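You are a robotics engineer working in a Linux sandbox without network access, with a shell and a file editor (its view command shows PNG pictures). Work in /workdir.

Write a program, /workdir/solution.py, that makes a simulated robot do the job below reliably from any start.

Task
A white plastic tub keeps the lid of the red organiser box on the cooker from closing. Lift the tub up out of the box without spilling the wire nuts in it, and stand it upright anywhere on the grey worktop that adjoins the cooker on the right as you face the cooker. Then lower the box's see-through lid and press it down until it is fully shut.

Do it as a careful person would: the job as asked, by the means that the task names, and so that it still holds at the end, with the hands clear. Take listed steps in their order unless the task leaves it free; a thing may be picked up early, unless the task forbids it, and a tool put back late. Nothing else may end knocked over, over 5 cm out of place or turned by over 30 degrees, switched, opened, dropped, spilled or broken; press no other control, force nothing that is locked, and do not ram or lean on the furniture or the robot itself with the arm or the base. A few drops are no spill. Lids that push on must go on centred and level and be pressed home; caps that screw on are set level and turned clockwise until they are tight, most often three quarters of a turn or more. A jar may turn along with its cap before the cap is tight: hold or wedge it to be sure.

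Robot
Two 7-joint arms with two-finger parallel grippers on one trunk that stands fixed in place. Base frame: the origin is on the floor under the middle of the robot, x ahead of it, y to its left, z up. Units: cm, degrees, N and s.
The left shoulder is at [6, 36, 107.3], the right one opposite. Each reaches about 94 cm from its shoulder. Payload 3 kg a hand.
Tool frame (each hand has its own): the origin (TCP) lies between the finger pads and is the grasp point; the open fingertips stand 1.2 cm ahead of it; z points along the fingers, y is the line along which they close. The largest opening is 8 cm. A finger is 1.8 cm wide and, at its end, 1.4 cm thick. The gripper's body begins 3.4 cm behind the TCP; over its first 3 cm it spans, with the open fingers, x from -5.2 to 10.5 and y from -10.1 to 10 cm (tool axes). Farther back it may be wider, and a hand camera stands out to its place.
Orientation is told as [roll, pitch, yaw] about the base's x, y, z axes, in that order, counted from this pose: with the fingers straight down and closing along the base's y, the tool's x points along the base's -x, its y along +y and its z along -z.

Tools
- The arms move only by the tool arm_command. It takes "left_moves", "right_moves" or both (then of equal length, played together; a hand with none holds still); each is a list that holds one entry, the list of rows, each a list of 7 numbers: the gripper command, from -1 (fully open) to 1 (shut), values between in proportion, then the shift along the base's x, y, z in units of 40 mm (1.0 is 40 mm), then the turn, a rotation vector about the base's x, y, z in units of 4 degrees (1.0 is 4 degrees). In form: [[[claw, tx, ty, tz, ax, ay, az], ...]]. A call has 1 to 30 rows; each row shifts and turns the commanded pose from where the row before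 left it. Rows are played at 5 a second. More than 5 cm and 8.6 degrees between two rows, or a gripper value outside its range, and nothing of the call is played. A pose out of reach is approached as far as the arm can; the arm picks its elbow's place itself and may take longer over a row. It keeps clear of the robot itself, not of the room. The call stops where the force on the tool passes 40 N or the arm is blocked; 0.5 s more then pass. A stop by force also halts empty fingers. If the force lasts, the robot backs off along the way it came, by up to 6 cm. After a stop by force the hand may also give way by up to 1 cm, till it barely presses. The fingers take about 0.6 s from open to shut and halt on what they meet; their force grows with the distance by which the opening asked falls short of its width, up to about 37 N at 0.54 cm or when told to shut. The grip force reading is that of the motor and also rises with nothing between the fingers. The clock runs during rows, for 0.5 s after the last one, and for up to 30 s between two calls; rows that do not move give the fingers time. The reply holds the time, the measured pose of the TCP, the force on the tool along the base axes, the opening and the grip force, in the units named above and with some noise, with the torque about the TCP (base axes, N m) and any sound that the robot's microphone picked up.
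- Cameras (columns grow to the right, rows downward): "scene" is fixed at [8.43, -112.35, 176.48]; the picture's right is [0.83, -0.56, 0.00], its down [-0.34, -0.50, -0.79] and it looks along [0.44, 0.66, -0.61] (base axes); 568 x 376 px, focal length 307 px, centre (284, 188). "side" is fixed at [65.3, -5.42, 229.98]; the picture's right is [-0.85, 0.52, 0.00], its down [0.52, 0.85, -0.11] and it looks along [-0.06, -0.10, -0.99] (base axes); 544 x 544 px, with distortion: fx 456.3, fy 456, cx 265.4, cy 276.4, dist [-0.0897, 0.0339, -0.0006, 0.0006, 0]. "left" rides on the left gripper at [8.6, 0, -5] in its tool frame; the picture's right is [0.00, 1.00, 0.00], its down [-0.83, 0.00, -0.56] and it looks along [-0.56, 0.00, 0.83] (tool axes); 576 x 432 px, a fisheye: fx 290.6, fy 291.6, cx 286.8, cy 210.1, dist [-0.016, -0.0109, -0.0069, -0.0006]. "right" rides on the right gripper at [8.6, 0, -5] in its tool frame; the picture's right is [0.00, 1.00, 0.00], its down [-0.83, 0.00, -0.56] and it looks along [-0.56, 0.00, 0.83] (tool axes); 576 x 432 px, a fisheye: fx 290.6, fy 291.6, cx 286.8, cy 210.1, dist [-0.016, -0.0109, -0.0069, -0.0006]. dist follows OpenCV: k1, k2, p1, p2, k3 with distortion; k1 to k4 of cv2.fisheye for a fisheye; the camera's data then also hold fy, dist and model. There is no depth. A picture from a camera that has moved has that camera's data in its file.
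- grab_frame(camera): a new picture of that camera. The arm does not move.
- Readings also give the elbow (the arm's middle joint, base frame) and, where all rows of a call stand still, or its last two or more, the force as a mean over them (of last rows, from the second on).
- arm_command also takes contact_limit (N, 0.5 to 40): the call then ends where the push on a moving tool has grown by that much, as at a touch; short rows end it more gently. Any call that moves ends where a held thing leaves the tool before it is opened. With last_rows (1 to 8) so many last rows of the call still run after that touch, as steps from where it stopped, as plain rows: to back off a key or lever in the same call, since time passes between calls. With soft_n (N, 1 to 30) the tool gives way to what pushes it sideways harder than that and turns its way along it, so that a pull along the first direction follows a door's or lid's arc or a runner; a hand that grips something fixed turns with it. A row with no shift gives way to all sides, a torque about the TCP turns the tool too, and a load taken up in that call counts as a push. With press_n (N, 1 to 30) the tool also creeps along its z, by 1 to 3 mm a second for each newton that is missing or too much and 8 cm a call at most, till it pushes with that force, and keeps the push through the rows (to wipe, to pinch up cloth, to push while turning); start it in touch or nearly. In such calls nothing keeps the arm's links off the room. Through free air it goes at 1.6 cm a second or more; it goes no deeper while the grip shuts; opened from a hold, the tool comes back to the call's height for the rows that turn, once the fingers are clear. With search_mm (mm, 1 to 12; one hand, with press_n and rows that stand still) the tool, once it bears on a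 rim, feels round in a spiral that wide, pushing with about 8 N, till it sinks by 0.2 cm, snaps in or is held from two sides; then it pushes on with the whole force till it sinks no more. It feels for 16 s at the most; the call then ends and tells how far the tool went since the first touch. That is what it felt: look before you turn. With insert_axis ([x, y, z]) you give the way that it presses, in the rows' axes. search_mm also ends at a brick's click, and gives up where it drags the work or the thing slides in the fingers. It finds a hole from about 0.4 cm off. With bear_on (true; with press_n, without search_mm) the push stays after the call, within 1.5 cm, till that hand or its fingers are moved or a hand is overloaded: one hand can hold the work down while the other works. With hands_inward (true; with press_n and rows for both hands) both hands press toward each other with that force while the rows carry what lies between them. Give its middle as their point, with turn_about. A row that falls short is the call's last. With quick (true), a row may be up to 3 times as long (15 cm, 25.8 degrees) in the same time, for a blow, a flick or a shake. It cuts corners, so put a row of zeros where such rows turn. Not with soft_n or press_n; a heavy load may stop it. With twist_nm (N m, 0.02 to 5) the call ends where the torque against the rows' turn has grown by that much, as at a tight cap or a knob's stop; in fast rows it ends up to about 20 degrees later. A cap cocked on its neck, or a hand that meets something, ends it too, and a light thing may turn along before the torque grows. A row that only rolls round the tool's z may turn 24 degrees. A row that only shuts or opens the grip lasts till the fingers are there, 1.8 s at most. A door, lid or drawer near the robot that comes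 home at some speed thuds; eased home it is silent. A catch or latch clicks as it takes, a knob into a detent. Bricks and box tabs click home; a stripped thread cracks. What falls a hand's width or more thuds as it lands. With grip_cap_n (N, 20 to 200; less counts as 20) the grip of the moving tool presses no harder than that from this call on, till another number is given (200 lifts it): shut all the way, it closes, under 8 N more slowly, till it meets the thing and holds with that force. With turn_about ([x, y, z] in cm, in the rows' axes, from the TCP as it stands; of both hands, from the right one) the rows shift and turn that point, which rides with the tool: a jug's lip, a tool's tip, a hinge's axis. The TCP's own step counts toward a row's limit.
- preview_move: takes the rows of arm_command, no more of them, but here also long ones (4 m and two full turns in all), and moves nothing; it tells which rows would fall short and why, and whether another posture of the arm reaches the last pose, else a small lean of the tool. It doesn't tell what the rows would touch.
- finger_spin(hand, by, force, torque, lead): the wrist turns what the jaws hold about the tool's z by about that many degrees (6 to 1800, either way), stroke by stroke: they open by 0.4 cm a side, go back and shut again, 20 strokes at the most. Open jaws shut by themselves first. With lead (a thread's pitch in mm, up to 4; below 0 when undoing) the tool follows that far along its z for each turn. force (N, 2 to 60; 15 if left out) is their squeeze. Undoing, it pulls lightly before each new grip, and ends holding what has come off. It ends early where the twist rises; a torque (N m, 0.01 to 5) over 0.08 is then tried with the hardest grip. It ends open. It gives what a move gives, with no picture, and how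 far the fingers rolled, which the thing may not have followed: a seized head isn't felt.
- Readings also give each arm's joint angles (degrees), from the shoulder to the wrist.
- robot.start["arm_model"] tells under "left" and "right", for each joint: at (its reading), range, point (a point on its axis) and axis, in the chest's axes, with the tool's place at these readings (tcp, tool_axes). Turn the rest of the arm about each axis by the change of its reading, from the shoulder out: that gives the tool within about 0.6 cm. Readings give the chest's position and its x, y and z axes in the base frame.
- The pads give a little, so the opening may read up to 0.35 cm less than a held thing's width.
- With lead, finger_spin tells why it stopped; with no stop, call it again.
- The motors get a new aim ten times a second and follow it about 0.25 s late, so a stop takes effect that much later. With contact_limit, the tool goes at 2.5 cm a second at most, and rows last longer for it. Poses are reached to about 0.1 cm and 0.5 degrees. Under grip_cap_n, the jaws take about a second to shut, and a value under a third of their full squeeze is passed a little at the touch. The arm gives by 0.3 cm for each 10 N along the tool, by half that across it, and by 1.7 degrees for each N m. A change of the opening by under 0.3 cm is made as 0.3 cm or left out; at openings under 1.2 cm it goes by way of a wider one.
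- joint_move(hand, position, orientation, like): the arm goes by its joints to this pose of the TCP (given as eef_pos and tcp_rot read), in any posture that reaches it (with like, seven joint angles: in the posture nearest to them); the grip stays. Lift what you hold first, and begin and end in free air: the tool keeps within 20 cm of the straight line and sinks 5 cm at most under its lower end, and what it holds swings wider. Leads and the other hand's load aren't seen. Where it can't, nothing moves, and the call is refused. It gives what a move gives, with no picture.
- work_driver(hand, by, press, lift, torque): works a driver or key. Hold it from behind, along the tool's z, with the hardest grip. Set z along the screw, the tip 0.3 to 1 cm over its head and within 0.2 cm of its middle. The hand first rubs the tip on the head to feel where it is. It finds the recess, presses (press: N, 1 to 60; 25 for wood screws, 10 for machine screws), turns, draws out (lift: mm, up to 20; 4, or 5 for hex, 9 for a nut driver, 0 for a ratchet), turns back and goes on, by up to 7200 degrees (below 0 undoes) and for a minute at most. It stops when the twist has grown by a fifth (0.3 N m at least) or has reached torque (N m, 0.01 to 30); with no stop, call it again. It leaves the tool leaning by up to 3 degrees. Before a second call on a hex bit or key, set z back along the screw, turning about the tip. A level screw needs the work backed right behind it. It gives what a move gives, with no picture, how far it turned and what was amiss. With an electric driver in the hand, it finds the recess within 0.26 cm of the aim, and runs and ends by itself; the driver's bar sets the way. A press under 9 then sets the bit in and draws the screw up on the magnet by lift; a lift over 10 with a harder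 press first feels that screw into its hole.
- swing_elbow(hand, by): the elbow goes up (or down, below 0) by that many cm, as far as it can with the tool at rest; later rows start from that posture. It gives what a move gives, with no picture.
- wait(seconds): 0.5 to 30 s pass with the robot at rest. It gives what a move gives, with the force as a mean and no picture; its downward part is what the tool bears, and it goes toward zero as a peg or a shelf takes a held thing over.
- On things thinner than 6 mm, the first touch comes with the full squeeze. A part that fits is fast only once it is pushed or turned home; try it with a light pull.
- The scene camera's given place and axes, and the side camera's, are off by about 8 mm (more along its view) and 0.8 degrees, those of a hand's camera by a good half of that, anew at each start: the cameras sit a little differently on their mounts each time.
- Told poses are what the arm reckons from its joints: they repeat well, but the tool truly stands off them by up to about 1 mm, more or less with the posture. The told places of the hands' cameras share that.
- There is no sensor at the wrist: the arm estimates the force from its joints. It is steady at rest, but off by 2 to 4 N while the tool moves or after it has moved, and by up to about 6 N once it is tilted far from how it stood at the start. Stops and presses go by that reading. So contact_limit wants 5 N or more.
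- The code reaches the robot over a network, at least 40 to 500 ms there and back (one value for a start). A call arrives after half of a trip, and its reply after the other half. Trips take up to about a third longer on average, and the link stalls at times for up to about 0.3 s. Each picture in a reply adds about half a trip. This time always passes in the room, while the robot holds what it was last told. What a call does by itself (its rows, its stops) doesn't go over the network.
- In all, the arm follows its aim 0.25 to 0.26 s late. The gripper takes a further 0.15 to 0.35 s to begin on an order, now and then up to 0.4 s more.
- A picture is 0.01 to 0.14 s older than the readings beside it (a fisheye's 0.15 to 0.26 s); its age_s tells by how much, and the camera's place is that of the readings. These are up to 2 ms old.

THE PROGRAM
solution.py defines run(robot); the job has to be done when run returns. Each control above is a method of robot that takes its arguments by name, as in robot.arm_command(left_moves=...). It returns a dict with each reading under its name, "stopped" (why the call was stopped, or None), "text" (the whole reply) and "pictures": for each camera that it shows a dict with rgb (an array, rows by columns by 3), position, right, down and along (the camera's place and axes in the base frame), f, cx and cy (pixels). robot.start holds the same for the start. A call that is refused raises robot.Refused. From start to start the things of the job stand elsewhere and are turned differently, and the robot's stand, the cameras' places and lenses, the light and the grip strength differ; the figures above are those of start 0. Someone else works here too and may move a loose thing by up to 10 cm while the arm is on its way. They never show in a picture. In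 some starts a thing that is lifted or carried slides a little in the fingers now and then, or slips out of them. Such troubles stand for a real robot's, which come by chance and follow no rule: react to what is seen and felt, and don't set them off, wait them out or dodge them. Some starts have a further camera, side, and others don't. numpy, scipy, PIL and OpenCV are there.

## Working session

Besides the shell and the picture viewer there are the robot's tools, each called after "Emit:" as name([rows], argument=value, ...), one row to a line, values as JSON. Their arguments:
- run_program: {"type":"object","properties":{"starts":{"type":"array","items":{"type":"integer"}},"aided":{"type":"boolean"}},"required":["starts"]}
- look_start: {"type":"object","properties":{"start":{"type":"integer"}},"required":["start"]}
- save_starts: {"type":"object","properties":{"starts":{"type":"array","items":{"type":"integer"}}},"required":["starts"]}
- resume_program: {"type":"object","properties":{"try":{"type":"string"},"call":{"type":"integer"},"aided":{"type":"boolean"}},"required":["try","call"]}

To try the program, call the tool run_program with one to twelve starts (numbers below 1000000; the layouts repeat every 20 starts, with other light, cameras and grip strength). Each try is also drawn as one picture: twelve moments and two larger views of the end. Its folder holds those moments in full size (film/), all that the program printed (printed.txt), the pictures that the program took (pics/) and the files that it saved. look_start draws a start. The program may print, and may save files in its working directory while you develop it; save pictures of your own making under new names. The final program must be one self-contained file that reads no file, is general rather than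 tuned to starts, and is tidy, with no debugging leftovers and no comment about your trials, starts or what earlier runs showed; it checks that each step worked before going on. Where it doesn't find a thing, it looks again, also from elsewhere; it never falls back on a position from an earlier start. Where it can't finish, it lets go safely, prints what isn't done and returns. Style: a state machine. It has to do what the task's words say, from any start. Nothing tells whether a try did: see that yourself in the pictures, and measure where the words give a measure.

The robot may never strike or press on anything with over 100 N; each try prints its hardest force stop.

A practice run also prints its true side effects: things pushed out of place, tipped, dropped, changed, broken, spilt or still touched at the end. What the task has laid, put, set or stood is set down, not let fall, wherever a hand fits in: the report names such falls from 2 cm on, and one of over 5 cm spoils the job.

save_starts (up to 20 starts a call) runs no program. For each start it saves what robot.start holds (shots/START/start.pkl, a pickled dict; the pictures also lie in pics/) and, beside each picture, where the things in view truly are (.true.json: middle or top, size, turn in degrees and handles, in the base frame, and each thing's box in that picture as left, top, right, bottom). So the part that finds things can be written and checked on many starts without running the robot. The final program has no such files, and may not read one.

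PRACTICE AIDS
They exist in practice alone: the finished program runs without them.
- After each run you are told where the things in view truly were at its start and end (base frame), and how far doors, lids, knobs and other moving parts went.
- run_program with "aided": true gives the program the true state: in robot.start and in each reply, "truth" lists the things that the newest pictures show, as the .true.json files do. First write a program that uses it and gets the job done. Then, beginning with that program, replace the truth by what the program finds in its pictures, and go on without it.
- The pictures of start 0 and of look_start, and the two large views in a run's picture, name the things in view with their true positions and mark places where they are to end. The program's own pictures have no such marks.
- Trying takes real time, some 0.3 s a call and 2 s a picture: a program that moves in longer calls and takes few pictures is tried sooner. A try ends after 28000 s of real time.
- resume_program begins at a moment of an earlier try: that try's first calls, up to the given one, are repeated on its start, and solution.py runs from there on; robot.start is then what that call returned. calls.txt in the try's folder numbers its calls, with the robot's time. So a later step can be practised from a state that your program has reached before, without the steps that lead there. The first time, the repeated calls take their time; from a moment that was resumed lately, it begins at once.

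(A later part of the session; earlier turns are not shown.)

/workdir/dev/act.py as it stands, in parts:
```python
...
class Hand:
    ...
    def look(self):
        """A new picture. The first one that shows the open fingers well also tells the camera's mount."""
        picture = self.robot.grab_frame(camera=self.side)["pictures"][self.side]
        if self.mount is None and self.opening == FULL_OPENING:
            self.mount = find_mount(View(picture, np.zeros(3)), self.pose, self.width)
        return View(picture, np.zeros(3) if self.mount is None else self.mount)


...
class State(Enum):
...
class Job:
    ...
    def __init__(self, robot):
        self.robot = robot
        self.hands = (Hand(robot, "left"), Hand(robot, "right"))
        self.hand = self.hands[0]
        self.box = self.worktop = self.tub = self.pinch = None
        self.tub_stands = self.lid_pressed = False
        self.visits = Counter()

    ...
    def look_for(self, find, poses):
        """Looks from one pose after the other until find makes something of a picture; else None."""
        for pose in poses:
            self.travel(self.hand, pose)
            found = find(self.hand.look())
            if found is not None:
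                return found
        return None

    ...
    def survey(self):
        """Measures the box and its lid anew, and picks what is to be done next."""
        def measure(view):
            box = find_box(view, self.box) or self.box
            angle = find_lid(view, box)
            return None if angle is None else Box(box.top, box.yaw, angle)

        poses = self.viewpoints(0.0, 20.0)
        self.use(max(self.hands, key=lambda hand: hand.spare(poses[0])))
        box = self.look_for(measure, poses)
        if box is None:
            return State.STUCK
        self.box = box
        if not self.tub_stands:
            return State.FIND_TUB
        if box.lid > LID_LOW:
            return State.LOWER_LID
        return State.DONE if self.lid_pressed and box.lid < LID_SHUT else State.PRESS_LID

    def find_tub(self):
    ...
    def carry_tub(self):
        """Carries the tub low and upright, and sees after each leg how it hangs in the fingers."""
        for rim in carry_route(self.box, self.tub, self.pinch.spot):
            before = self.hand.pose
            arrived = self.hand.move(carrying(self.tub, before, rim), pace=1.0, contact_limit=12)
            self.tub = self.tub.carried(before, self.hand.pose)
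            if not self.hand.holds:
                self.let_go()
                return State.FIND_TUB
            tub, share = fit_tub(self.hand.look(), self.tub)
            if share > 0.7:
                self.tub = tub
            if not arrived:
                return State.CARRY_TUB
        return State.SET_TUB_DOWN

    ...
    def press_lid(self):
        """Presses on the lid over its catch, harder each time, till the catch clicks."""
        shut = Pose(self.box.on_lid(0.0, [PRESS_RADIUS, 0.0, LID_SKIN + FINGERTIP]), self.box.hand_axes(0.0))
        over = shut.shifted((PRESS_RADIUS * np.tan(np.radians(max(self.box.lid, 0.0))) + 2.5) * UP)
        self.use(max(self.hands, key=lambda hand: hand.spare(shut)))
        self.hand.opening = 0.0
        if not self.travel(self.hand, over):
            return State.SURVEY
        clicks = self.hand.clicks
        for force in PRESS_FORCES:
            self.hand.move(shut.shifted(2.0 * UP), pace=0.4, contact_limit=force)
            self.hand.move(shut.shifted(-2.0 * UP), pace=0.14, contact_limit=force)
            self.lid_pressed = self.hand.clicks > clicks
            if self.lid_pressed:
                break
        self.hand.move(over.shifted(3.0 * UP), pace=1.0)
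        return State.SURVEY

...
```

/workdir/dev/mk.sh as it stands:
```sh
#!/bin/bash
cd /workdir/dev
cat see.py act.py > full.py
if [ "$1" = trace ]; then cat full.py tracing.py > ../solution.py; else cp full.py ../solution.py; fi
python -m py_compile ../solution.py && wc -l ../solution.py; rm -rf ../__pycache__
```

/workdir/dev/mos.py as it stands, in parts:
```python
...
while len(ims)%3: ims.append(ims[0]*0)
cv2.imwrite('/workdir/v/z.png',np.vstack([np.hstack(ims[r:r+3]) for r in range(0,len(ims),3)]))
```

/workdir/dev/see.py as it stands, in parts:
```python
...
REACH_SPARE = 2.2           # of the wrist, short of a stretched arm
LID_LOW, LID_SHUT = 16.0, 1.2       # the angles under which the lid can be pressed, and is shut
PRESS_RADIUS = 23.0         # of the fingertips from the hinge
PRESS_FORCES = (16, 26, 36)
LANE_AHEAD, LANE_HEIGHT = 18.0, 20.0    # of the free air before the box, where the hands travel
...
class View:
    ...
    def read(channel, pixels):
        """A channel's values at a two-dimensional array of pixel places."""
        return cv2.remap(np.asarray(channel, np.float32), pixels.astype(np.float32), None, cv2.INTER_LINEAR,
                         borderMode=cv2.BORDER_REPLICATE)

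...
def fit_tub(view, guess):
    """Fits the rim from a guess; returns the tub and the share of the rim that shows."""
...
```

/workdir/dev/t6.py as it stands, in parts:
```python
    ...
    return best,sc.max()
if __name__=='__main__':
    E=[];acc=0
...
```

Emit:
run_program(starts=[40,43,49,52], aided=true)

```text
start 40: the program ran to its end; ended at 129 s after 45 calls; force stops 0; side effects: none; picture: runs/005_start40/film.png
truly, at the start (base frame, cm): empty mixing cup middle [63.0, 20.0, 97.2], turned 0.0 degrees; right worktop top [88.0, -55.0, 92.2], turned 0.0 degrees; screw organiser lid middle [77.2, 20.0, 110.0], turned to 72.0 degrees (shut 0.0, open 100.0)
truly, at the end (base frame, cm): empty mixing cup middle [72.5, -20.4, 96.2], turned 0.0 degrees; right worktop top [88.0, -55.0, 92.2], turned 0.0 degrees; screw organiser lid middle [68.7, 20.0, 98.2], turned to -0.0 degrees (shut 0.0, open 100.0)
truly, parts that move: screw organiser lid turns from 0 (shut) to 100 (open) degrees: 72 at the start, -0 to 72 on the way, -0 at the end; range front right knob turns from 180 (shut) to 0 (open) degrees: 180 at the start, 180 to 180 on the way, 180 at the end; range oven dial turns from 0 (shut) to 260 (open) degrees: 0 at the start, 0 to 0 on the way, 0 at the end; near base cabinet drawer slides from 0 (shut) to 360 (open) mm: 0 at the start, 0 to 0 on the way, 0 at the end
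Done: the tub stands on the worktop and the lid is shut.

start 43: the program ran to its end; ended at 148 s after 49 calls; force stops 0; side effects: none; picture: runs/005_start43/film.png
truly, at the start (base frame, cm): empty mixing cup middle [65.4, 25.0, 97.2], turned 0.0 degrees; right worktop top [93.0, -50.0, 92.2], turned 0.0 degrees; screw organiser lid middle [79.6, 25.0, 110.0], turned to 71.9 degrees (shut 0.0, open 100.0)
truly, at the end (base frame, cm): empty mixing cup middle [78.2, -15.5, 96.2], turned -2.0 degrees; right worktop top [93.0, -50.0, 92.2], turned 0.0 degrees; screw organiser lid middle [71.1, 25.0, 98.2], turned to -0.0 degrees (shut 0.0, open 100.0)
truly, parts that move: screw organiser lid turns from 0 (shut) to 100 (open) degrees: 71.9 at the start, -0 to 71.9 on the way, -0 at the end; range front right knob turns from 180 (shut) to 0 (open) degrees: 180 at the start, 180 to 180 on the way, 180 at the end; range oven dial turns from 0 (shut) to 260 (open) degrees: 0 at the start, 0 to 0 on the way, 0 at the end; near base cabinet drawer slides from 0 (shut) to 360 (open) mm: 0 at the start, 0 to 0 on the way, 0 at the end
Done: the tub stands on the worktop and the lid is shut.

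start 49: the program ran to its end; ended at 180 s after 62 calls; force stops 0; side effects: none; picture: runs/005_start49/film.png
truly, at the start (base frame, cm): empty mixing cup middle [68.0, 30.0, 97.2], turned 0.0 degrees; right worktop top [93.0, -45.0, 92.2], turned 0.0 degrees; screw organiser lid middle [82.2, 30.0, 110.0], turned to 72.0 degrees (shut 0.0, open 100.0); wire nut middle [65.6, 39.6, 94.4], turned -89.0 degrees; wire nut middle [65.7, 44.1, 94.4], turned -90.0 degrees
truly, at the end (base frame, cm): empty mixing cup middle [77.4, -10.2, 96.2], turned 3.0 degrees; right worktop top [93.0, -45.0, 92.2], turned 0.0 degrees; screw organiser lid middle [73.7, 30.0, 98.2], turned to -0.0 degrees (shut 0.0, open 100.0)
truly, parts that move: screw organiser lid turns from 0 (shut) to 100 (open) degrees: 72 at the start, -0 to 72 on the way, -0 at the end; range oven dial turns from 0 (shut) to 260 (open) degrees: 0 at the start, 0 to 0 on the way, 0 at the end; near base cabinet drawer slides from 0 (shut) to 360 (open) mm: 0 at the start, 0 to 0 on the way, 0 at the end; range front right knob turns from 180 (shut) to 0 (open) degrees: 180 at the start, 180 to 180 on the way, 180 at the end
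Done: the tub stands on the worktop and the lid is shut.

start 52: the program ran to its end; ended at 137 s after 47 calls; force stops 0; side effects: none; picture: runs/005_start52/film.png
truly, at the start (base frame, cm): empty mixing cup middle [60.1, 10.0, 97.2], turned 0.0 degrees; right worktop top [88.0, -65.0, 92.2], turned 0.0 degrees; screw organiser lid middle [74.3, 10.0, 110.0], turned to 71.9 degrees (shut 0.0, open 100.0)
truly, at the end (base frame, cm): empty mixing cup middle [72.7, -30.5, 96.2], turned -4.0 degrees; right worktop top [88.0, -65.0, 92.2], turned 0.0 degrees; screw organiser lid middle [65.8, 10.0, 98.2], turned to -0.0 degrees (shut 0.0, open 100.0)
truly, parts that move: screw organiser lid turns from 0 (shut) to 100 (open) degrees: 71.9 at the start, -0 to 71.9 on the way, -0 at the end; range front right knob turns from 180 (shut) to 0 (open) degrees: 180 at the start, 180 to 180 on the way, 180 at the end; range oven dial turns from 0 (shut) to 260 (open) degrees: 0 at the start, 0 to 0 on the way, 0 at the end; near base cabinet drawer slides from 0 (shut) to 360 (open) mm: 0 at the start, 0 to 0 on the way, 0 at the end
Done: the tub stands on the worktop and the lid is shut.
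```

```bash
cd /workdir/runs; cut -c1-210 005_start40/trace.txt | sed 's/ box \[[^]]*\]$//' 
```

```text
   look 0 left  cup [63.0, 20.0, 97.2] 0 lid 72.0
== find_box -> FIND_WORKTOP t=0.0 right w=7.99 box ([68.93, 20.21, 97.16], np.float64(-0.0), None) tub None
   3.6 l 12  [36.02, 45.01, 135.34] [0.0, 0.0, 0.0] F [1.3, -1.0, -2.2] w 7.99  cup [63.0, 20.0, 97.2] 0 lid 72.0 
   5.7 r 7  [46.95, -24.78, 127.23] [0.0, 0.0, 0.0] F [0.1, -1.3, -0.1] w 7.99  cup [63.0, 20.0, 97.2] 0 lid 72.0 
   look 1 right  cup [63.0, 20.0, 97.2] 0 lid 72.0
== find_worktop -> SURVEY t=5.7 right w=7.99 box ([68.93, 20.21, 97.16], np.float64(-0.0), None) tub None
   9.3 r 12  [35.95, -44.99, 135.24] [0.0, 0.0, 0.0] F [1.3, 0.0, -1.4] w 7.99  cup [63.0, 20.0, 97.2] 0 lid 72.0 
   12.5 l 13  [46.93, 20.21, 127.15] [0.0, -20.0, 0.0] F [0.8, -0.5, -2.2] w 7.99  cup [63.0, 20.0, 97.2] 0 lid 72.0 box [68.7, 20.0, 95.2] 
   look 2 left  cup [63.0, 20.0, 97.2] 0 lid 72.0
== survey -> FIND_TUB t=12.5 left w=7.99 box ([68.94, 20.19, 97.26], np.float64(-0.0), 70.0) tub None
   look 3 left  cup [63.0, 20.0, 97.2] 0 lid 72.0
== find_tub -> APPROACH_TUB t=12.5 left w=7.99 box ([68.94, 20.19, 97.26], np.float64(-0.0), 70.0) tub ([63.06, 20.15, 100.93], 0.4)
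   17.5 l 13  [36.09, 45.02, 135.37] [-0.0, -0.0, -0.0] F [2.0, 0.3, -1.4] w 7.99  cup [63.0, 20.0, 97.2] 0 lid 72.0 
   23.8 r 25  [50.92, 15.93, 117.23] [7.0, -11.0, -1.0] F [0.7, -0.9, 0.3] w 3.16  cup [63.0, 20.0, 97.2] 0 lid 72.0 box [68.7, 20.0, 95.2] 
   look 4 right  cup [63.0, 20.0, 97.2] 0 lid 72.0
   31.3 r 7 10 [62.97, 15.62, 106.78] [6.0, -11.0, -1.0] F [-2.2, -0.6, 2.3] w 3.16  cup [63.0, 20.0, 97.2] 0 lid 72.0 box [68.7, 20.0, 95.2] 
   look 5 right  cup [63.0, 20.0, 97.2] 0 lid 72.0
== approach_tub -> PINCH_TUB t=31.3 right w=3.16 box ([68.94, 20.19, 97.26], np.float64(-0.0), 70.0) tub ([62.93, 19.84, 101.2], 1.1)
   pinch right 270.0 12.0 -1 [72.4, -20.3, 92.6]
   35.4 r 15 6 [62.93, 15.53, 99.93] [5.0, -11.0, -1.0] F [0.7, -1.6, 3.2] w 3.16  cup [63.0, 20.0, 97.2] 0 lid 72.0 box [68.7, 20.0, 95.2] 
   38.4 r 5  [62.93, 15.54, 99.88] [5.0, -11.0, -1.0] F [0.5, -1.3, 2.4] w 0.31  cup [62.9, 19.7, 97.2] 0 lid 72.0 box [68.8, 20.0, 95.2] 
== pinch_tub -> CARRY_TUB t=38.4 right w=0.31 box ([68.94, 20.19, 97.26], np.float64(-0.0), 70.0) tub ([62.93, 19.84, 101.2], 1.1)
   42.0 r 8 12 [62.85, 15.55, 106.69] [6.0, -12.0, -1.0] F [-0.5, -0.2, -1.3] w 0.31  cup [62.9, 19.8, 104.1] 1 lid 72.0 box [68.8, 20.0, 95.2] 
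   look 6 right  cup [62.9, 19.8, 104.1] 1 lid 72.0
   held [62.83, 19.83, 108.07] -> [62.81, 19.61, 108.07] 0.7 0.49
   52.4 r 25 12 [62.85, -7.96, 106.66] [6.0, -12.0, -1.0] F [0.9, -0.6, 0.5] w 0.31  cup [62.9, -3.8, 104.1] 1 lid 72.0 box [68.8, 20.0, 95.2] 
   look 7 right  cup [62.9, -3.8, 104.1] 1 lid 72.0
   held [62.83, -3.68, 108.04] -> [62.85, -3.84, 108.06] 1.6 0.57
   55.4 r 6 12 [62.96, -7.93, 102.08] [6.0, -12.0, -1.0] F [0.3, -0.3, -0.8] w 0.31  cup [63.0, -3.7, 99.5] 1 lid 72.0 box [68.8, 20.0, 95.2] 
   look 8 right  cup [63.0, -3.7, 99.5] 1 lid 72.0
   held [62.94, -3.65, 103.46] -> [62.97, -3.78, 103.45] 1.0 0.65
   64.2 r 21 12 [72.37, -24.56, 101.86] [6.0, -12.0, -1.0] F [-0.4, -0.8, -0.5] w 0.31  cup [72.5, -20.4, 99.2] 1 lid 72.0 
   look 9 right  cup [72.5, -20.4, 99.2] 1 lid 72.0
   held [72.35, -20.28, 103.24] -> [72.33, -20.49, 103.27] 1.6 0.57
== carry_tub -> SET_TUB_DOWN t=64.2 right w=0.31 box ([68.94, 20.19, 97.26], np.float64(-0.0), 70.0) tub ([72.35, -20.28, 103.24], 0.1)
   70.1 r 38 5 [72.41, -24.63, 98.9] [6.0, -12.0, -1.0] F [1.0, -0.2, 0.8] w 0.31  cup [72.5, -20.4, 96.3] 1 lid 72.0 ['stopped in row 25 (right hand): the force on the tool changed by as much as was asked; the
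   71.6 r 17 5 [72.4, -24.63, 98.9] [6.0, -12.0, -1.0] F [0.3, -0.1, 0.9] w 0.31  cup [72.5, -20.4, 96.3] 1 lid 72.0 ['stopped in row 4 (right hand): the force on the tool changed by as much as was asked; the c
   73.8 r 5  [72.4, -24.63, 98.9] [6.0, -12.0, -1.0] F [0.6, 0.1, 0.4] w 3.2  cup [72.5, -20.4, 96.2] 0 lid 72.0 
   76.3 r 9  [72.33, -24.53, 105.88] [6.0, -12.0, -1.0] F [0.8, -2.0, -1.4] w 3.2  cup [72.5, -20.4, 96.2] 0 lid 72.0 
== set_tub_down -> FIND_TUB t=76.3 right w=3.2 box ([68.94, 20.19, 97.26], np.float64(-0.0), 70.0) tub ([72.38, -20.35, 100.28], 0.1)
   look 10 right  cup [72.5, -20.4, 96.2] 0 lid 72.0
== find_tub -> SURVEY t=76.3 right w=3.2 box ([68.94, 20.19, 97.26], np.float64(-0.0), 70.0) tub ([72.46, -20.49, 100.18], 0.7)
   81.8 r 22  [35.96, -45.05, 135.21] [0.0, 0.0, -0.0] F [0.3, 0.4, -0.7] w 3.2  cup [72.5, -20.4, 96.2] 0 lid 72.0 
   85.1 l 13  [46.96, 20.15, 127.27] [0.0, -20.0, -0.0] F [0.7, 0.3, -2.6] w 7.99  cup [72.5, -20.4, 96.2] 0 lid 72.0 box [68.8, 20.0, 95.2] 
   look 11 left  cup [72.5, -20.4, 96.2] 0 lid 72.0
== survey -> LOWER_LID t=85.1 left w=7.99 box ([68.92, 20.19, 97.3], np.float64(-0.0), 70.5) tub ([72.46, -20.49, 100.18], 0.7)
   89.2 l 12  [74.06, 20.21, 127.31] [0.0, -25.0, -0.0] F [0.7, -1.5, -2.0] w 0.0  cup [72.5, -20.4, 96.2] 0 lid 72.0 box [68.8, 20.0, 95.2] 
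   91.8 l 10 10 [75.17, 20.26, 123.19] [0.0, -25.0, 0.0] F [1.4, -1.2, -0.5] w 0.0  cup [72.5, -20.4, 96.2] 0 lid 72.0 box [68.8, 20.0, 95.2] 
   104.9 l 48 25 [56.31, 20.16, 103.07] [-0.0, -3.0, 0.0] F [2.0, -0.1, -2.4] w 0.0  cup [72.5, -20.4, 96.2] 0 lid 7.3 box [68.7, 20.0, 95.2] 
   106.2 l 3  [57.04, 20.18, 107.04] [-0.0, -3.0, 0.0] F [1.9, -0.7, -2.9] w 0.0  cup [72.5, -20.4, 96.2] 0 lid 7.3 box [68.7, 20.0, 95.2] 
== lower_lid -> SURVEY t=106.2 left w=0.0 box ([68.92, 20.19, 97.3], np.float64(-0.0), 70.5) tub ([72.46, -20.49, 100.18], 0.7)
   108.8 l 10  [46.91, 20.2, 127.27] [0.0, -20.0, 0.0] F [1.3, -1.4, -1.8] w 0.0  cup [72.5, -20.4, 96.2] 0 lid 7.3 box [68.7, 20.0, 95.2] 
   look 12 left  cup [72.5, -20.4, 96.2] 0 lid 7.3
== survey -> PRESS_LID t=108.8 left w=0.0 box ([68.92, 20.19, 97.3], np.float64(-0.0), 7.0) tub ([72.46, -20.49, 100.18], 0.7)
   112.1 l 11  [58.22, 20.14, 105.07] [-0.0, 0.0, 0.0] F [1.6, 0.2, -0.7] w 0.0  cup [72.5, -20.4, 96.2] 0 lid 7.3 box [68.7, 20.0, 95.2] 
   114.8 l 10 16 [58.14, 20.27, 101.94] [-0.0, 0.0, 0.0] F [1.6, -1.2, 0.0] w 0.0  cup [72.5, -20.4, 96.2] 0 lid 5.1 box [68.7, 20.0, 95.2] 
   119.9 l 31 16 [58.08, 20.28, 99.78] [-0.0, 0.0, 0.0] F [1.6, -1.6, -0.3] w 0.0  cup [72.5, -20.4, 96.2] 0 lid -0.0 box [68.8, 20.0, 95.2] ['heard: click', 'stopped in row 23 (left hand): the force on the too
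   122.6 l 10  [58.15, 20.15, 108.16] [-0.0, 0.0, 0.0] F [1.5, 0.0, -2.4] w 0.0  cup [72.5, -20.4, 96.2] 0 lid -0.0 box [68.8, 20.0, 95.2] 
== press_lid -> SURVEY t=122.6 left w=0.0 box ([68.92, 20.19, 97.3], np.float64(-0.0), 7.0) tub ([72.46, -20.49, 100.18], 0.7)
   125.2 l 10  [46.9, 20.18, 127.3] [0.0, -20.0, -0.0] F [1.9, 0.1, -1.4] w 0.0  cup [72.5, -20.4, 96.2] 0 lid -0.0 box [68.8, 20.0, 95.2] 
   look 13 left  cup [72.5, -20.4, 96.2] 0 lid -0.0
== survey -> DONE t=125.2 left w=0.0 box ([68.92, 20.19, 97.3], np.float64(-0.0), 0.5) tub ([72.46, -20.49, 100.18], 0.7)
   128.9 l 13  [36.07, 44.98, 135.31] [-0.0, -0.0, 0.0] F [2.6, 0.1, -0.9] w 0.0  cup [72.5, -20.4, 96.2] 0 lid -0.0 
```

View /workdir/runs/005_start49/film.png

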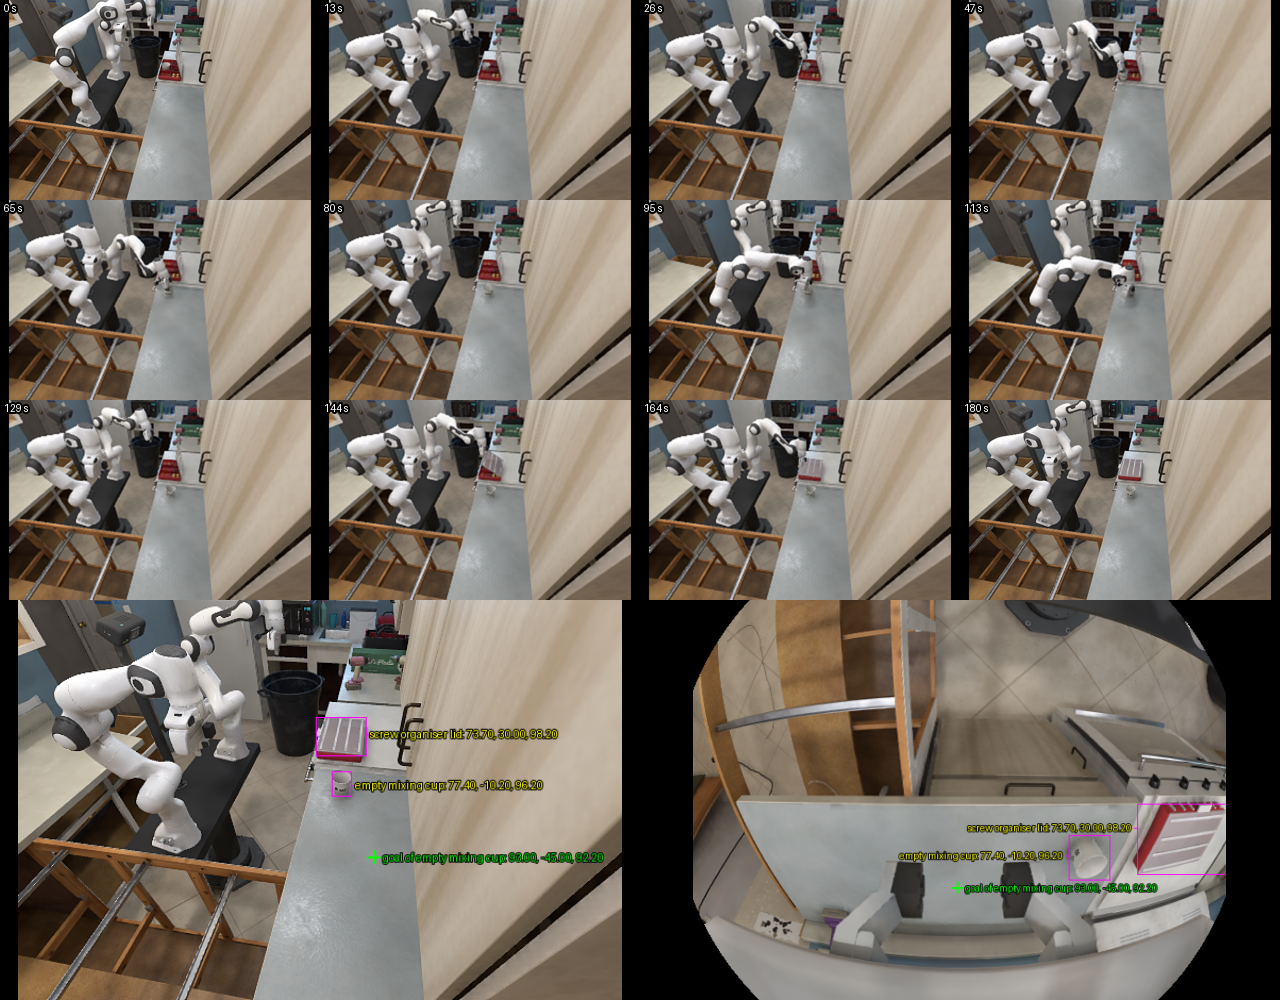

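```bash
cd /workdir/runs; sed -n '/approach_tub/,/LOWER_LID/p' 005_start49/trace.txt | sed 's/ box \[[^]]*\] *$//; s/np.float64//; s/ lid 72.0//' | cut -c1-230; for s in 43 52; do echo; grep -E '^==|held|pinch|heard' 005_start$s/trace.txt | sed 's/np.float64//' | cut -c1-170; done
```

```text
== approach_tub -> PINCH_TUB t=26.1 left w=3.15 box ([74.02, 29.76, 97.47], (0.3), 70.0) tub ([67.97, 29.98, 101.25], 0.4)
   pinch left 90.0 -24.0 1 [77.3, -10.2, 92.9]
   30.4 l 15 6 [68.0, 34.22, 99.82] [-7.0, -24.0, 3.0] F [-0.3, 0.9, 0.3] w 3.15  cup [68.0, 30.0, 97.2] 0
   32.6 l 5  [68.01, 34.23, 99.86] [-7.0, -23.0, 3.0] F [-0.1, 0.2, 0.8] w 0.36  cup [68.1, 30.1, 97.2] 0
== pinch_tub -> CARRY_TUB t=32.6 left w=0.36 box ([74.02, 29.76, 97.47], (0.3), 70.0) tub ([67.97, 29.98, 101.25], 0.4)
   36.3 l 9 12 [67.96, 34.16, 106.87] [-7.0, -24.0, 3.0] F [-1.2, 0.5, -3.0] w 0.36  cup [68.1, 30.0, 104.2] 0
   look 6 left  cup [68.1, 30.0, 104.2] 0
   held [67.91, 29.91, 108.25] -> [63.77, 31.61, 108.2] 0.3 0.39
   47.3 l 26 12 [68.26, 10.19, 106.9] [-7.0, -24.0, 3.0] F [-2.1, -1.2, -0.8] w 0.36  cup [68.4, 6.1, 104.2] 0 
   look 7 left  cup [68.4, 6.1, 104.2] 0
   held [68.22, 5.93, 108.24] -> [65.23, 7.26, 108.21] 0.7 0.46
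   50.5 l 6 12 [68.1, 10.1, 102.27] [-7.0, -24.0, 3.0] F [-1.4, 0.8, 0.7] w 0.36  cup [68.2, 6.0, 99.6] 0 
   look 8 left  cup [68.2, 6.0, 99.6] 0
   held [68.05, 5.85, 103.65] -> [70.34, 5.29, 103.64] 0.3 0.77
   58.8 l 18 12 [75.04, -5.36, 102.28] [-7.0, -24.0, 3.0] F [-1.3, 1.3, -3.9] w 0.36  cup [75.2, -9.5, 99.6] 0 
   look 9 left  cup [75.2, -9.5, 99.6] 0
   held [77.29, -10.17, 103.65] -> [82.72, -12.55, 103.65] 0.5 0.81
== carry_tub -> SET_TUB_DOWN t=58.8 left w=0.36 box ([74.02, 29.76, 97.47], (0.3), 70.0) tub ([82.72, -12.55, 103.65], 0.5)
   65.2 l 39 5 [75.05, -5.39, 98.88] [-7.0, -24.0, 3.0] F [-1.9, 0.9, -0.9] w 0.36  cup [75.2, -9.5, 96.2] 0 ['stopped in row 26 (left hand): the force on the tool changed by as much as was asked; the commanded pose now l']
   67.0 l 15 5 [75.05, -5.38, 98.87] [-7.0, -24.0, 3.0] F [-2.0, 1.0, -1.2] w 0.34  cup [75.2, -9.5, 96.2] 0 ['stopped in row 5 (left hand): the force on the tool changed by as much as was asked; the commanded pose now li']
   69.1 l 5  [75.06, -5.38, 98.88] [-7.0, -24.0, 3.0] F [-2.1, 0.8, -1.5] w 3.23  cup [75.2, -9.5, 96.2] 0 
   71.7 l 9  [75.01, -5.43, 105.77] [-7.0, -24.0, 3.0] F [0.3, 1.5, -1.4] w 3.23  cup [75.2, -9.5, 96.2] 0 
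== set_tub_down -> FIND_TUB t=71.7 left w=3.23 box ([74.02, 29.76, 97.47], (0.3), 70.0) tub ([82.73, -12.57, 100.24], 0.5)
   look 10 left  cup [75.2, -9.5, 96.2] 0
== find_tub -> APPROACH_TUB t=71.7 left w=3.23 box ([74.02, 29.76, 97.47], (0.3), 70.0) tub ([75.12, -9.51, 100.28], 0.7)
   79.9 l 30  [35.98, 45.03, 135.31] [-0.0, 0.0, 0.0] F [0.1, 0.9, 0.5] w 3.23  cup [75.2, -9.5, 96.2] 0 
   84.6 r 17  [56.31, -13.6, 117.44] [6.0, 0.0, -15.0] F [-0.6, -1.5, -0.7] w 3.19  cup [75.2, -9.5, 96.2] 0 
   look 11 right  cup [75.2, -9.5, 96.2] 0
   94.7 r 9 10 [74.02, -13.65, 105.71] [6.0, 1.0, -15.0] F [-1.6, 0.4, -0.6] w 3.19  cup [75.2, -9.5, 96.2] 0 
   look 12 right  cup [75.2, -9.5, 96.2] 0
== approach_tub -> PINCH_TUB t=94.7 right w=3.19 box ([74.02, 29.76, 97.47], (0.3), 70.0) tub ([75.07, -9.51, 100.14], 0.4)
   pinch right 255.0 0.0 -1 [77.3, -10.2, 92.9]
   99.2 r 16 6 [74.0, -13.62, 98.78] [7.0, -0.0, -15.0] F [0.0, 0.0, -1.3] w 3.19  cup [75.2, -9.5, 96.2] 0 
   101.6 r 5  [73.99, -13.62, 98.79] [7.0, -0.0, -15.0] F [-0.1, 0.0, -1.3] w 0.42  cup [75.1, -9.6, 96.3] 1 
== pinch_tub -> CARRY_TUB t=101.6 right w=0.42 box ([74.02, 29.76, 97.47], (0.3), 70.0) tub ([75.07, -9.51, 100.14], 0.4)
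   104.0 r 5 12 [73.98, -13.62, 102.25] [7.0, -0.0, -15.0] F [-0.5, -0.2, -3.0] w 0.42  cup [75.1, -9.6, 99.7] 1 
   look 13 right  cup [75.1, -9.6, 99.7] 1
   held [75.06, -9.51, 103.6] -> [74.89, -9.65, 103.69] 1.3 0.64
   106.4 r 4 12 [76.28, -14.24, 102.35] [7.0, 0.0, -15.0] F [0.2, 0.6, -2.0] w 0.42  cup [77.3, -10.2, 99.8] 1 
   look 14 right  cup [77.3, -10.2, 99.8] 1
   held [77.36, -10.14, 103.72] -> [77.26, -10.3, 103.82] 1.4 0.65
== carry_tub -> SET_TUB_DOWN t=106.4 right w=0.42 box ([74.02, 29.76, 97.47], (0.3), 70.0) tub ([77.36, -10.14, 103.72], 0.3)
   113.3 r 40 5 [76.33, -14.26, 98.8] [7.0, 0.0, -15.0] F [0.1, -1.4, -0.1] w 0.42  cup [77.4, -10.2, 96.3] 1 ['stopped in row 29 (right hand): the force on the tool changed by as much as was asked; the commanded pose now ']
   114.9 r 14 5 [76.33, -14.26, 98.79] [7.0, 0.0, -15.0] F [0.4, -0.6, 0.7] w 0.42  cup [77.4, -10.2, 96.3] 1 ['stopped in row 4 (right hand): the force on the tool changed by as much as was asked; the commanded pose now l']
   117.1 r 5  [76.33, -14.26, 98.79] [7.0, 0.0, -15.0] F [0.4, -0.6, 0.0] w 3.23  cup [77.4, -10.2, 96.2] 0 
   119.5 r 8  [76.39, -14.24, 105.78] [7.0, 0.0, -15.0] F [1.4, -0.1, -0.2] w 3.23  cup [77.4, -10.2, 96.2] 0 
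== set_tub_down -> FIND_TUB t=119.5 right w=3.23 box ([74.02, 29.76, 97.47], (0.3), 70.0) tub ([77.41, -10.16, 100.16], 0.3)
   look 15 right  cup [77.4, -10.2, 96.2] 0
== find_tub -> SURVEY t=119.5 right w=3.23 box ([74.02, 29.76, 97.47], (0.3), 70.0) tub ([77.3, -10.16, 100.15], 0.2)
   125.8 r 24  [35.9, -44.98, 135.27] [0.0, 0.0, 0.0] F [1.1, -1.6, -0.5] w 3.23  cup [77.4, -10.2, 96.2] 0 
   128.7 l 11  [52.03, 29.68, 127.52] [0.0, -20.0, 0.0] F [-1.6, 0.5, 0.5] w 3.23  cup [77.4, -10.2, 96.2] 0
   look 16 left  cup [77.4, -10.2, 96.2] 0
== survey -> LOWER_LID t=128.7 left w=3.23 box ([73.99, 29.73, 97.42], (0.3), 71.0) tub ([77.3, -10.16, 100.15], 0.2)

== find_box -> FIND_WORKTOP t=0.0 right w=8.01 box ([71.26, 25.08, 97.28], (-0.5), None) tub None
== find_worktop -> SURVEY t=6.3 right w=8.01 box ([71.26, 25.08, 97.28], (-0.5), None) tub None
== survey -> FIND_TUB t=13.8 left w=8.01 box ([71.25, 25.14, 97.38], (-0.4), 70.0) tub None
== find_tub -> APPROACH_TUB t=13.8 left w=8.01 box ([71.25, 25.14, 97.38], (-0.4), 70.0) tub ([65.41, 25.11, 100.98], 0.8)
== approach_tub -> PINCH_TUB t=34.3 right w=3.18 box ([71.25, 25.14, 97.38], (-0.4), 70.0) tub ([65.52, 24.93, 100.99], 1.2)
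   pinch right 270.0 24.0 -1 [77.8, -15.5, 92.7]
== pinch_tub -> CARRY_TUB t=42.0 right w=0.38 box ([71.25, 25.14, 97.38], (-0.4), 70.0) tub ([65.52, 24.93, 100.99], 1.2)
   held [65.58, 24.89, 108.1] -> [85.4, 27.64, 109.82] 0.7 0.02
   held [65.33, 1.36, 108.13] -> [62.17, -2.6, 107.82] 2.1 0.19
   held [65.28, 1.36, 103.56] -> [101.5, 46.79, 108.21] 14.8 0.25
   held [77.75, -15.44, 103.56] -> [74.99, -18.75, 103.76] 8.6 0.23
== carry_tub -> SET_TUB_DOWN t=70.2 right w=0.32 box ([71.25, 25.14, 97.38], (-0.4), 70.0) tub ([77.75, -15.44, 103.56], 0.2)
== set_tub_down -> FIND_TUB t=83.2 right w=3.25 box ([71.25, 25.14, 97.38], (-0.4), 70.0) tub ([77.76, -15.49, 100.29], 0.2)
== find_tub -> SURVEY t=87.9 right w=3.25 box ([71.25, 25.14, 97.38], (-0.4), 70.0) tub ([78.7, -15.86, 99.96], 0.3)
== survey -> LOWER_LID t=95.7 left w=8.01 box ([71.26, 25.17, 97.32], (-0.3), 70.0) tub ([78.7, -15.86, 99.96], 0.3)
== lower_lid -> SURVEY t=118.1 left w=0.0 box ([71.26, 25.17, 97.32], (-0.3), 70.0) tub ([78.7, -15.86, 99.96], 0.3)
== survey -> PRESS_LID t=121.1 left w=0.0 box ([71.26, 25.17, 97.32], (-0.3), 7.5) tub ([78.7, -15.86, 99.96], 0.3)
   138.5 l 28 26 [60.5, 25.23, 99.8] [0.0, 0.0, -0.0] F [-0.6, 1.4, 3.6] w 0.0  cup [78.2, -15.5, 96.2] 0 lid -0.0 box [71.2, 25.0, 95.2] ['heard: click', 'stopped in row
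== press_lid -> SURVEY t=141.3 left w=0.0 box ([71.26, 25.17, 97.32], (-0.3), 7.5) tub ([78.7, -15.86, 99.96], 0.3)
== survey -> DONE t=144.2 left w=0.0 box ([71.26, 25.17, 97.32], (-0.3), 0.5) tub ([78.7, -15.86, 99.96], 0.3)

== find_box -> FIND_WORKTOP t=0.0 right w=8.0 box ([65.86, 9.29, 97.42], (-0.1), None) tub None
== find_worktop -> SURVEY t=6.4 right w=8.0 box ([65.86, 9.29, 97.42], (-0.1), None) tub None
== survey -> FIND_TUB t=13.0 left w=8.0 box ([65.9, 9.42, 97.42], (-0.2), 70.0) tub None
== find_tub -> APPROACH_TUB t=13.0 left w=8.0 box ([65.9, 9.42, 97.42], (-0.2), 70.0) tub ([60.12, 9.57, 100.95], 0.8)
== approach_tub -> PINCH_TUB t=31.0 right w=3.17 box ([65.9, 9.42, 97.42], (-0.2), 70.0) tub ([60.04, 10.01, 101.25], 0.7)
   pinch right 180.0 0.0 1 [72.8, -30.2, 92.8]
== pinch_tub -> CARRY_TUB t=38.1 right w=0.45 box ([65.9, 9.42, 97.42], (-0.2), 70.0) tub ([60.04, 10.01, 101.25], 0.7)
   held [60.0, 10.02, 108.12] -> [59.87, 9.72, 108.36] 3.9 0.38
   held [60.01, -14.43, 108.2] -> [59.78, -14.79, 108.5] 4.1 0.33
   held [59.98, -14.41, 103.59] -> [59.65, -14.86, 103.98] 3.6 0.32
   held [72.77, -30.24, 103.61] -> [72.71, -30.44, 103.7] 0.4 0.27
== carry_tub -> SET_TUB_DOWN t=64.7 right w=0.45 box ([65.9, 9.42, 97.42], (-0.2), 70.0) tub ([72.77, -30.24, 103.61], 0.1)
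== set_tub_down -> FIND_TUB t=76.4 right w=3.25 box ([65.9, 9.42, 97.42], (-0.2), 70.0) tub ([72.73, -30.18, 100.26], 0.1)
== find_tub -> SURVEY t=76.4 right w=3.25 box ([65.9, 9.42, 97.42], (-0.2), 70.0) tub ([72.75, -30.35, 100.23], 0.7)
== survey -> LOWER_LID t=86.6 left w=8.0 box ([65.92, 9.4, 97.39], (-0.2), 70.0) tub ([72.75, -30.35, 100.23], 0.7)
== lower_lid -> SURVEY t=107.9 left w=0.0 box ([65.92, 9.4, 97.39], (-0.2), 70.0) tub ([72.75, -30.35, 100.23], 0.7)
== survey -> PRESS_LID t=110.7 left w=0.0 box ([65.92, 9.4, 97.39], (-0.2), 7.5) tub ([72.75, -30.35, 100.23], 0.7)
   127.3 l 28 26 [55.15, 9.38, 99.86] [-0.0, 0.0, -0.0] F [-0.8, -0.8, 0.8] w 0.0  cup [72.7, -30.5, 96.2] 0 lid -0.0 box [65.9, 10.0, 95.2] ['heard: click', 'stopped in 
== press_lid -> SURVEY t=130.0 left w=0.0 box ([65.92, 9.4, 97.39], (-0.2), 7.5) tub ([72.75, -30.35, 100.23], 0.7)
== survey -> DONE t=132.6 left w=0.0 box ([65.92, 9.4, 97.39], (-0.2), 0.5) tub ([72.75, -30.35, 100.23], 0.7)
```

```bash
cd /workdir/dev; cat > lk.py <<'EOF'
import cv2,numpy as np,pickle,sys
def looks(run): return [x for x in pickle.load(open(f'/workdir/runs/{run}/log.pkl','rb')) if x[0]=='look']
def sheet(ims,cols=3,w=480):
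    ims=[cv2.resize(i,(w,int(w*i.shape[0]/i.shape[1])),interpolation=cv2.INTER_AREA) for i in ims]
    while len(ims)%cols: ims.append(ims[0]*0)
    cv2.imwrite('/workdir/v/z.png',np.vstack([np.hstack(ims[r:r+cols]) for r in range(0,len(ims),cols)]))
if __name__=='__main__':
    ims=[]
    for a in sys.argv[1:]:
        run,ks=a.split(':'); L=looks(run)
        for k in ks.split(','):
            x=L[int(k)]; i=np.ascontiguousarray(x[2]['pictures'][x[1]]['rgb'][:,:,::-1]); cv2.putText(i,run[-4:]+':'+k,(5,25),0,0.8,(0,255,255),2); ims.append(i)
    sheet(ims)
EOF
python lk.py 005_start40:5,6,9 005_start43:5,6,10 005_start52:5,6,9; for s in 43 49 52; do sed -n '/PRESS_LID/,/press_lid/p' ../runs/005_start$s/trace.txt | sed 's/cup \[[^]]*\] 0//' | cut -c1-180 | grep -v '^=='; done
```

```text
   124.8 l 11  [60.58, 25.19, 105.32] [-0.0, 0.0, -1.0] F [-0.6, 1.2, 1.7] w 0.0   lid 7.4 box [71.1, 25.0, 95.2] 
   127.6 l 10 16 [60.46, 25.22, 101.86] [-0.0, -0.0, -1.0] F [0.2, 1.6, 2.1] w 0.0   lid 5.0 box [71.1, 25.0, 95.2] 
   131.6 l 30 16 [60.39, 25.22, 100.77] [0.0, -0.0, -0.0] F [-0.3, 1.2, 7.3] w 0.0   lid 2.3 box [71.2, 25.0, 95.2] ['stopped in row 16 (left hand): the force on the tool changed b
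   133.3 l 4 26 [60.52, 25.18, 101.58] [0.0, 0.0, -0.0] F [0.3, 1.0, 0.1] w 0.0   lid 2.5 box [71.2, 25.0, 95.2] 
   138.5 l 28 26 [60.5, 25.23, 99.8] [0.0, 0.0, -0.0] F [-0.6, 1.4, 3.6] w 0.0   lid -0.0 box [71.2, 25.0, 95.2] ['heard: click', 'stopped in row 22 (left hand): the force on the t
   141.3 l 10  [60.49, 25.17, 108.33] [0.0, 0.0, -1.0] F [-0.4, 1.7, -0.2] w 0.0   lid -0.0 box [71.2, 25.0, 95.2] 
   156.8 l 11  [63.25, 29.75, 105.43] [-0.0, 0.0, 0.0] F [-0.8, 1.6, 1.2] w 0.0   lid 7.6 box [73.7, 30.0, 95.2] 
   159.6 l 10 16 [63.24, 29.68, 102.0] [-0.0, 0.0, 0.0] F [-0.4, 0.8, 1.2] w 0.0   lid 5.1 box [73.7, 30.0, 95.2] 
   163.7 l 31 16 [63.25, 29.65, 100.79] [0.0, 0.0, 0.0] F [-1.2, 0.5, 5.3] w 0.0   lid 2.2 box [73.8, 30.0, 95.2] ['stopped in row 17 (left hand): the force on the tool changed by 
   165.3 l 4 26 [63.21, 29.67, 101.67] [0.0, 0.0, 0.0] F [-0.7, 1.5, -0.6] w 0.0   lid 2.5 box [73.8, 30.0, 95.2] 
   170.7 l 28 26 [63.24, 29.71, 99.85] [0.0, 0.0, 0.0] F [0.3, 0.9, 3.6] w 0.0   lid -0.0 box [73.8, 30.0, 95.2] ['heard: click', 'stopped in row 23 (left hand): the force on the t
   173.5 l 10  [63.17, 29.68, 108.34] [-0.0, 0.0, 0.0] F [-0.2, -0.2, 0.4] w 0.0   lid -0.0 box [73.8, 30.0, 95.2] 
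   114.0 l 11  [55.27, 9.45, 105.44] [-0.0, -0.0, -0.0] F [-0.2, -0.4, 0.0] w 0.0   lid 7.2 box [65.8, 10.0, 95.2] 
   116.7 l 10 16 [55.14, 9.44, 101.98] [0.0, -0.0, -0.0] F [0.9, 0.3, 1.7] w 0.0   lid 5.0 box [65.8, 10.0, 95.2] 
   120.8 l 31 16 [55.17, 9.4, 100.77] [0.0, 0.0, 0.0] F [-0.3, 0.1, 5.8] w 0.0   lid 2.2 box [65.9, 10.0, 95.2] ['stopped in row 17 (left hand): the force on the tool changed by as
   122.2 l 4 26 [55.16, 9.46, 101.57] [-0.0, 0.0, 0.0] F [0.7, 0.7, -0.4] w 0.0   lid 2.5 box [65.9, 10.0, 95.2] 
   127.3 l 28 26 [55.15, 9.38, 99.86] [-0.0, 0.0, -0.0] F [-0.8, -0.8, 0.8] w 0.0   lid -0.0 box [65.9, 10.0, 95.2] ['heard: click', 'stopped in row 22 (left hand): the force on th
   130.0 l 10  [55.14, 9.49, 108.33] [0.0, 0.0, 0.0] F [-1.6, -1.8, -2.3] w 0.0   lid -0.0 box [65.9, 10.0, 95.2] 
```

View /workdir/v/z.png

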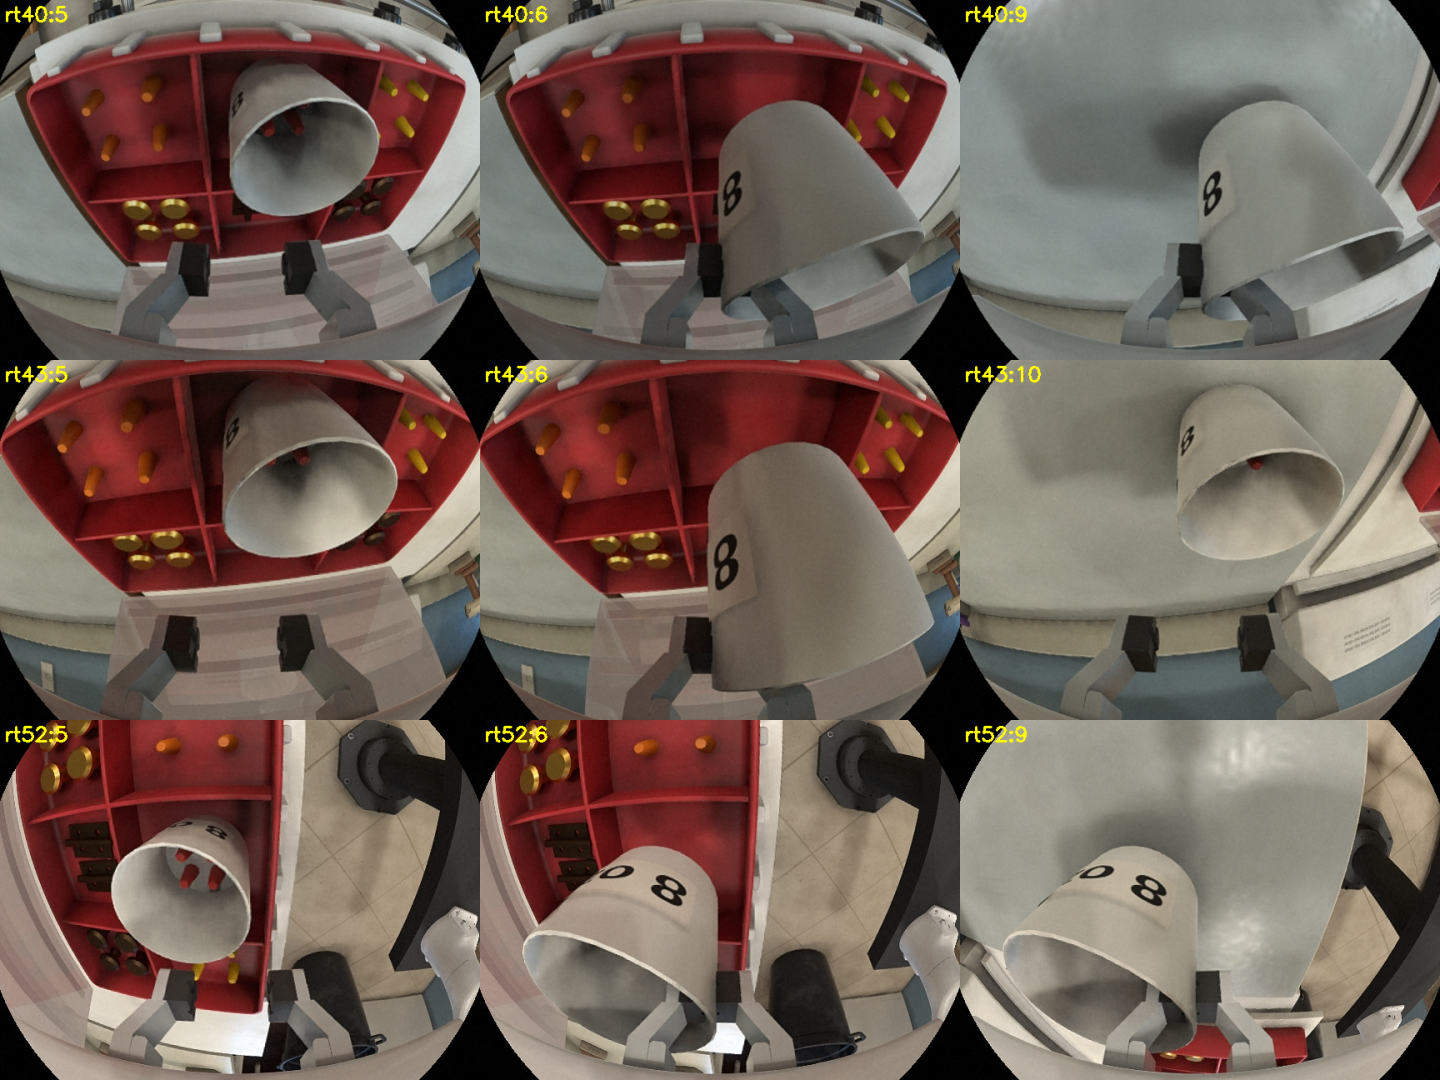

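```bash
cd /workdir/dev; python - <<'EOF'
s=open('act.py').read()
s=s.replace('''            tub, share = fit_tub(self.hand.look(), self.tub)
            if share > 0.7:
                self.tub = tub
''','''            self.hand.look()
''')
s=s.replace('''        return State.DONE if self.lid_pressed and box.lid < LID_SHUT else State.PRESS_LID
''','''        shut = box.lid < (LID_LATCHED if self.latched else LID_SHUT)
        return State.DONE if shut and self.visits[State.PRESS_LID] else State.PRESS_LID
''')
s=s.replace("self.tub_stands = self.lid_pressed = False","self.tub_stands = self.latched = False")
s=s.replace("        self.lid_pressed = False\n","        self.latched = False\n")
s=s.replace('''            self.lid_pressed = self.hand.clicks > clicks
            if self.lid_pressed:
                break
''','''            if self.hand.clicks > clicks:
                self.latched = True
                break
''')
open('act.py','w').write(s)
s=open('see.py').read()
s=s.replace("PRESS_FORCES = (16, 26, 36)","PRESS_FORCES = (22, 30, 38)")
s=s.replace("LID_LOW, LID_SHUT = 16.0, 1.2       # the angles under which the lid can be pressed, and is shut",
"LID_LOW = 16.0              # the angle under which the lid is pressed\nLID_SHUT, LID_LATCHED = 1.2, 3.2    # the angles under which it looks shut, without and with a click")
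open('see.py','w').write(s)
EOF
./mk.sh trace
```

```text
900 ../solution.py
```

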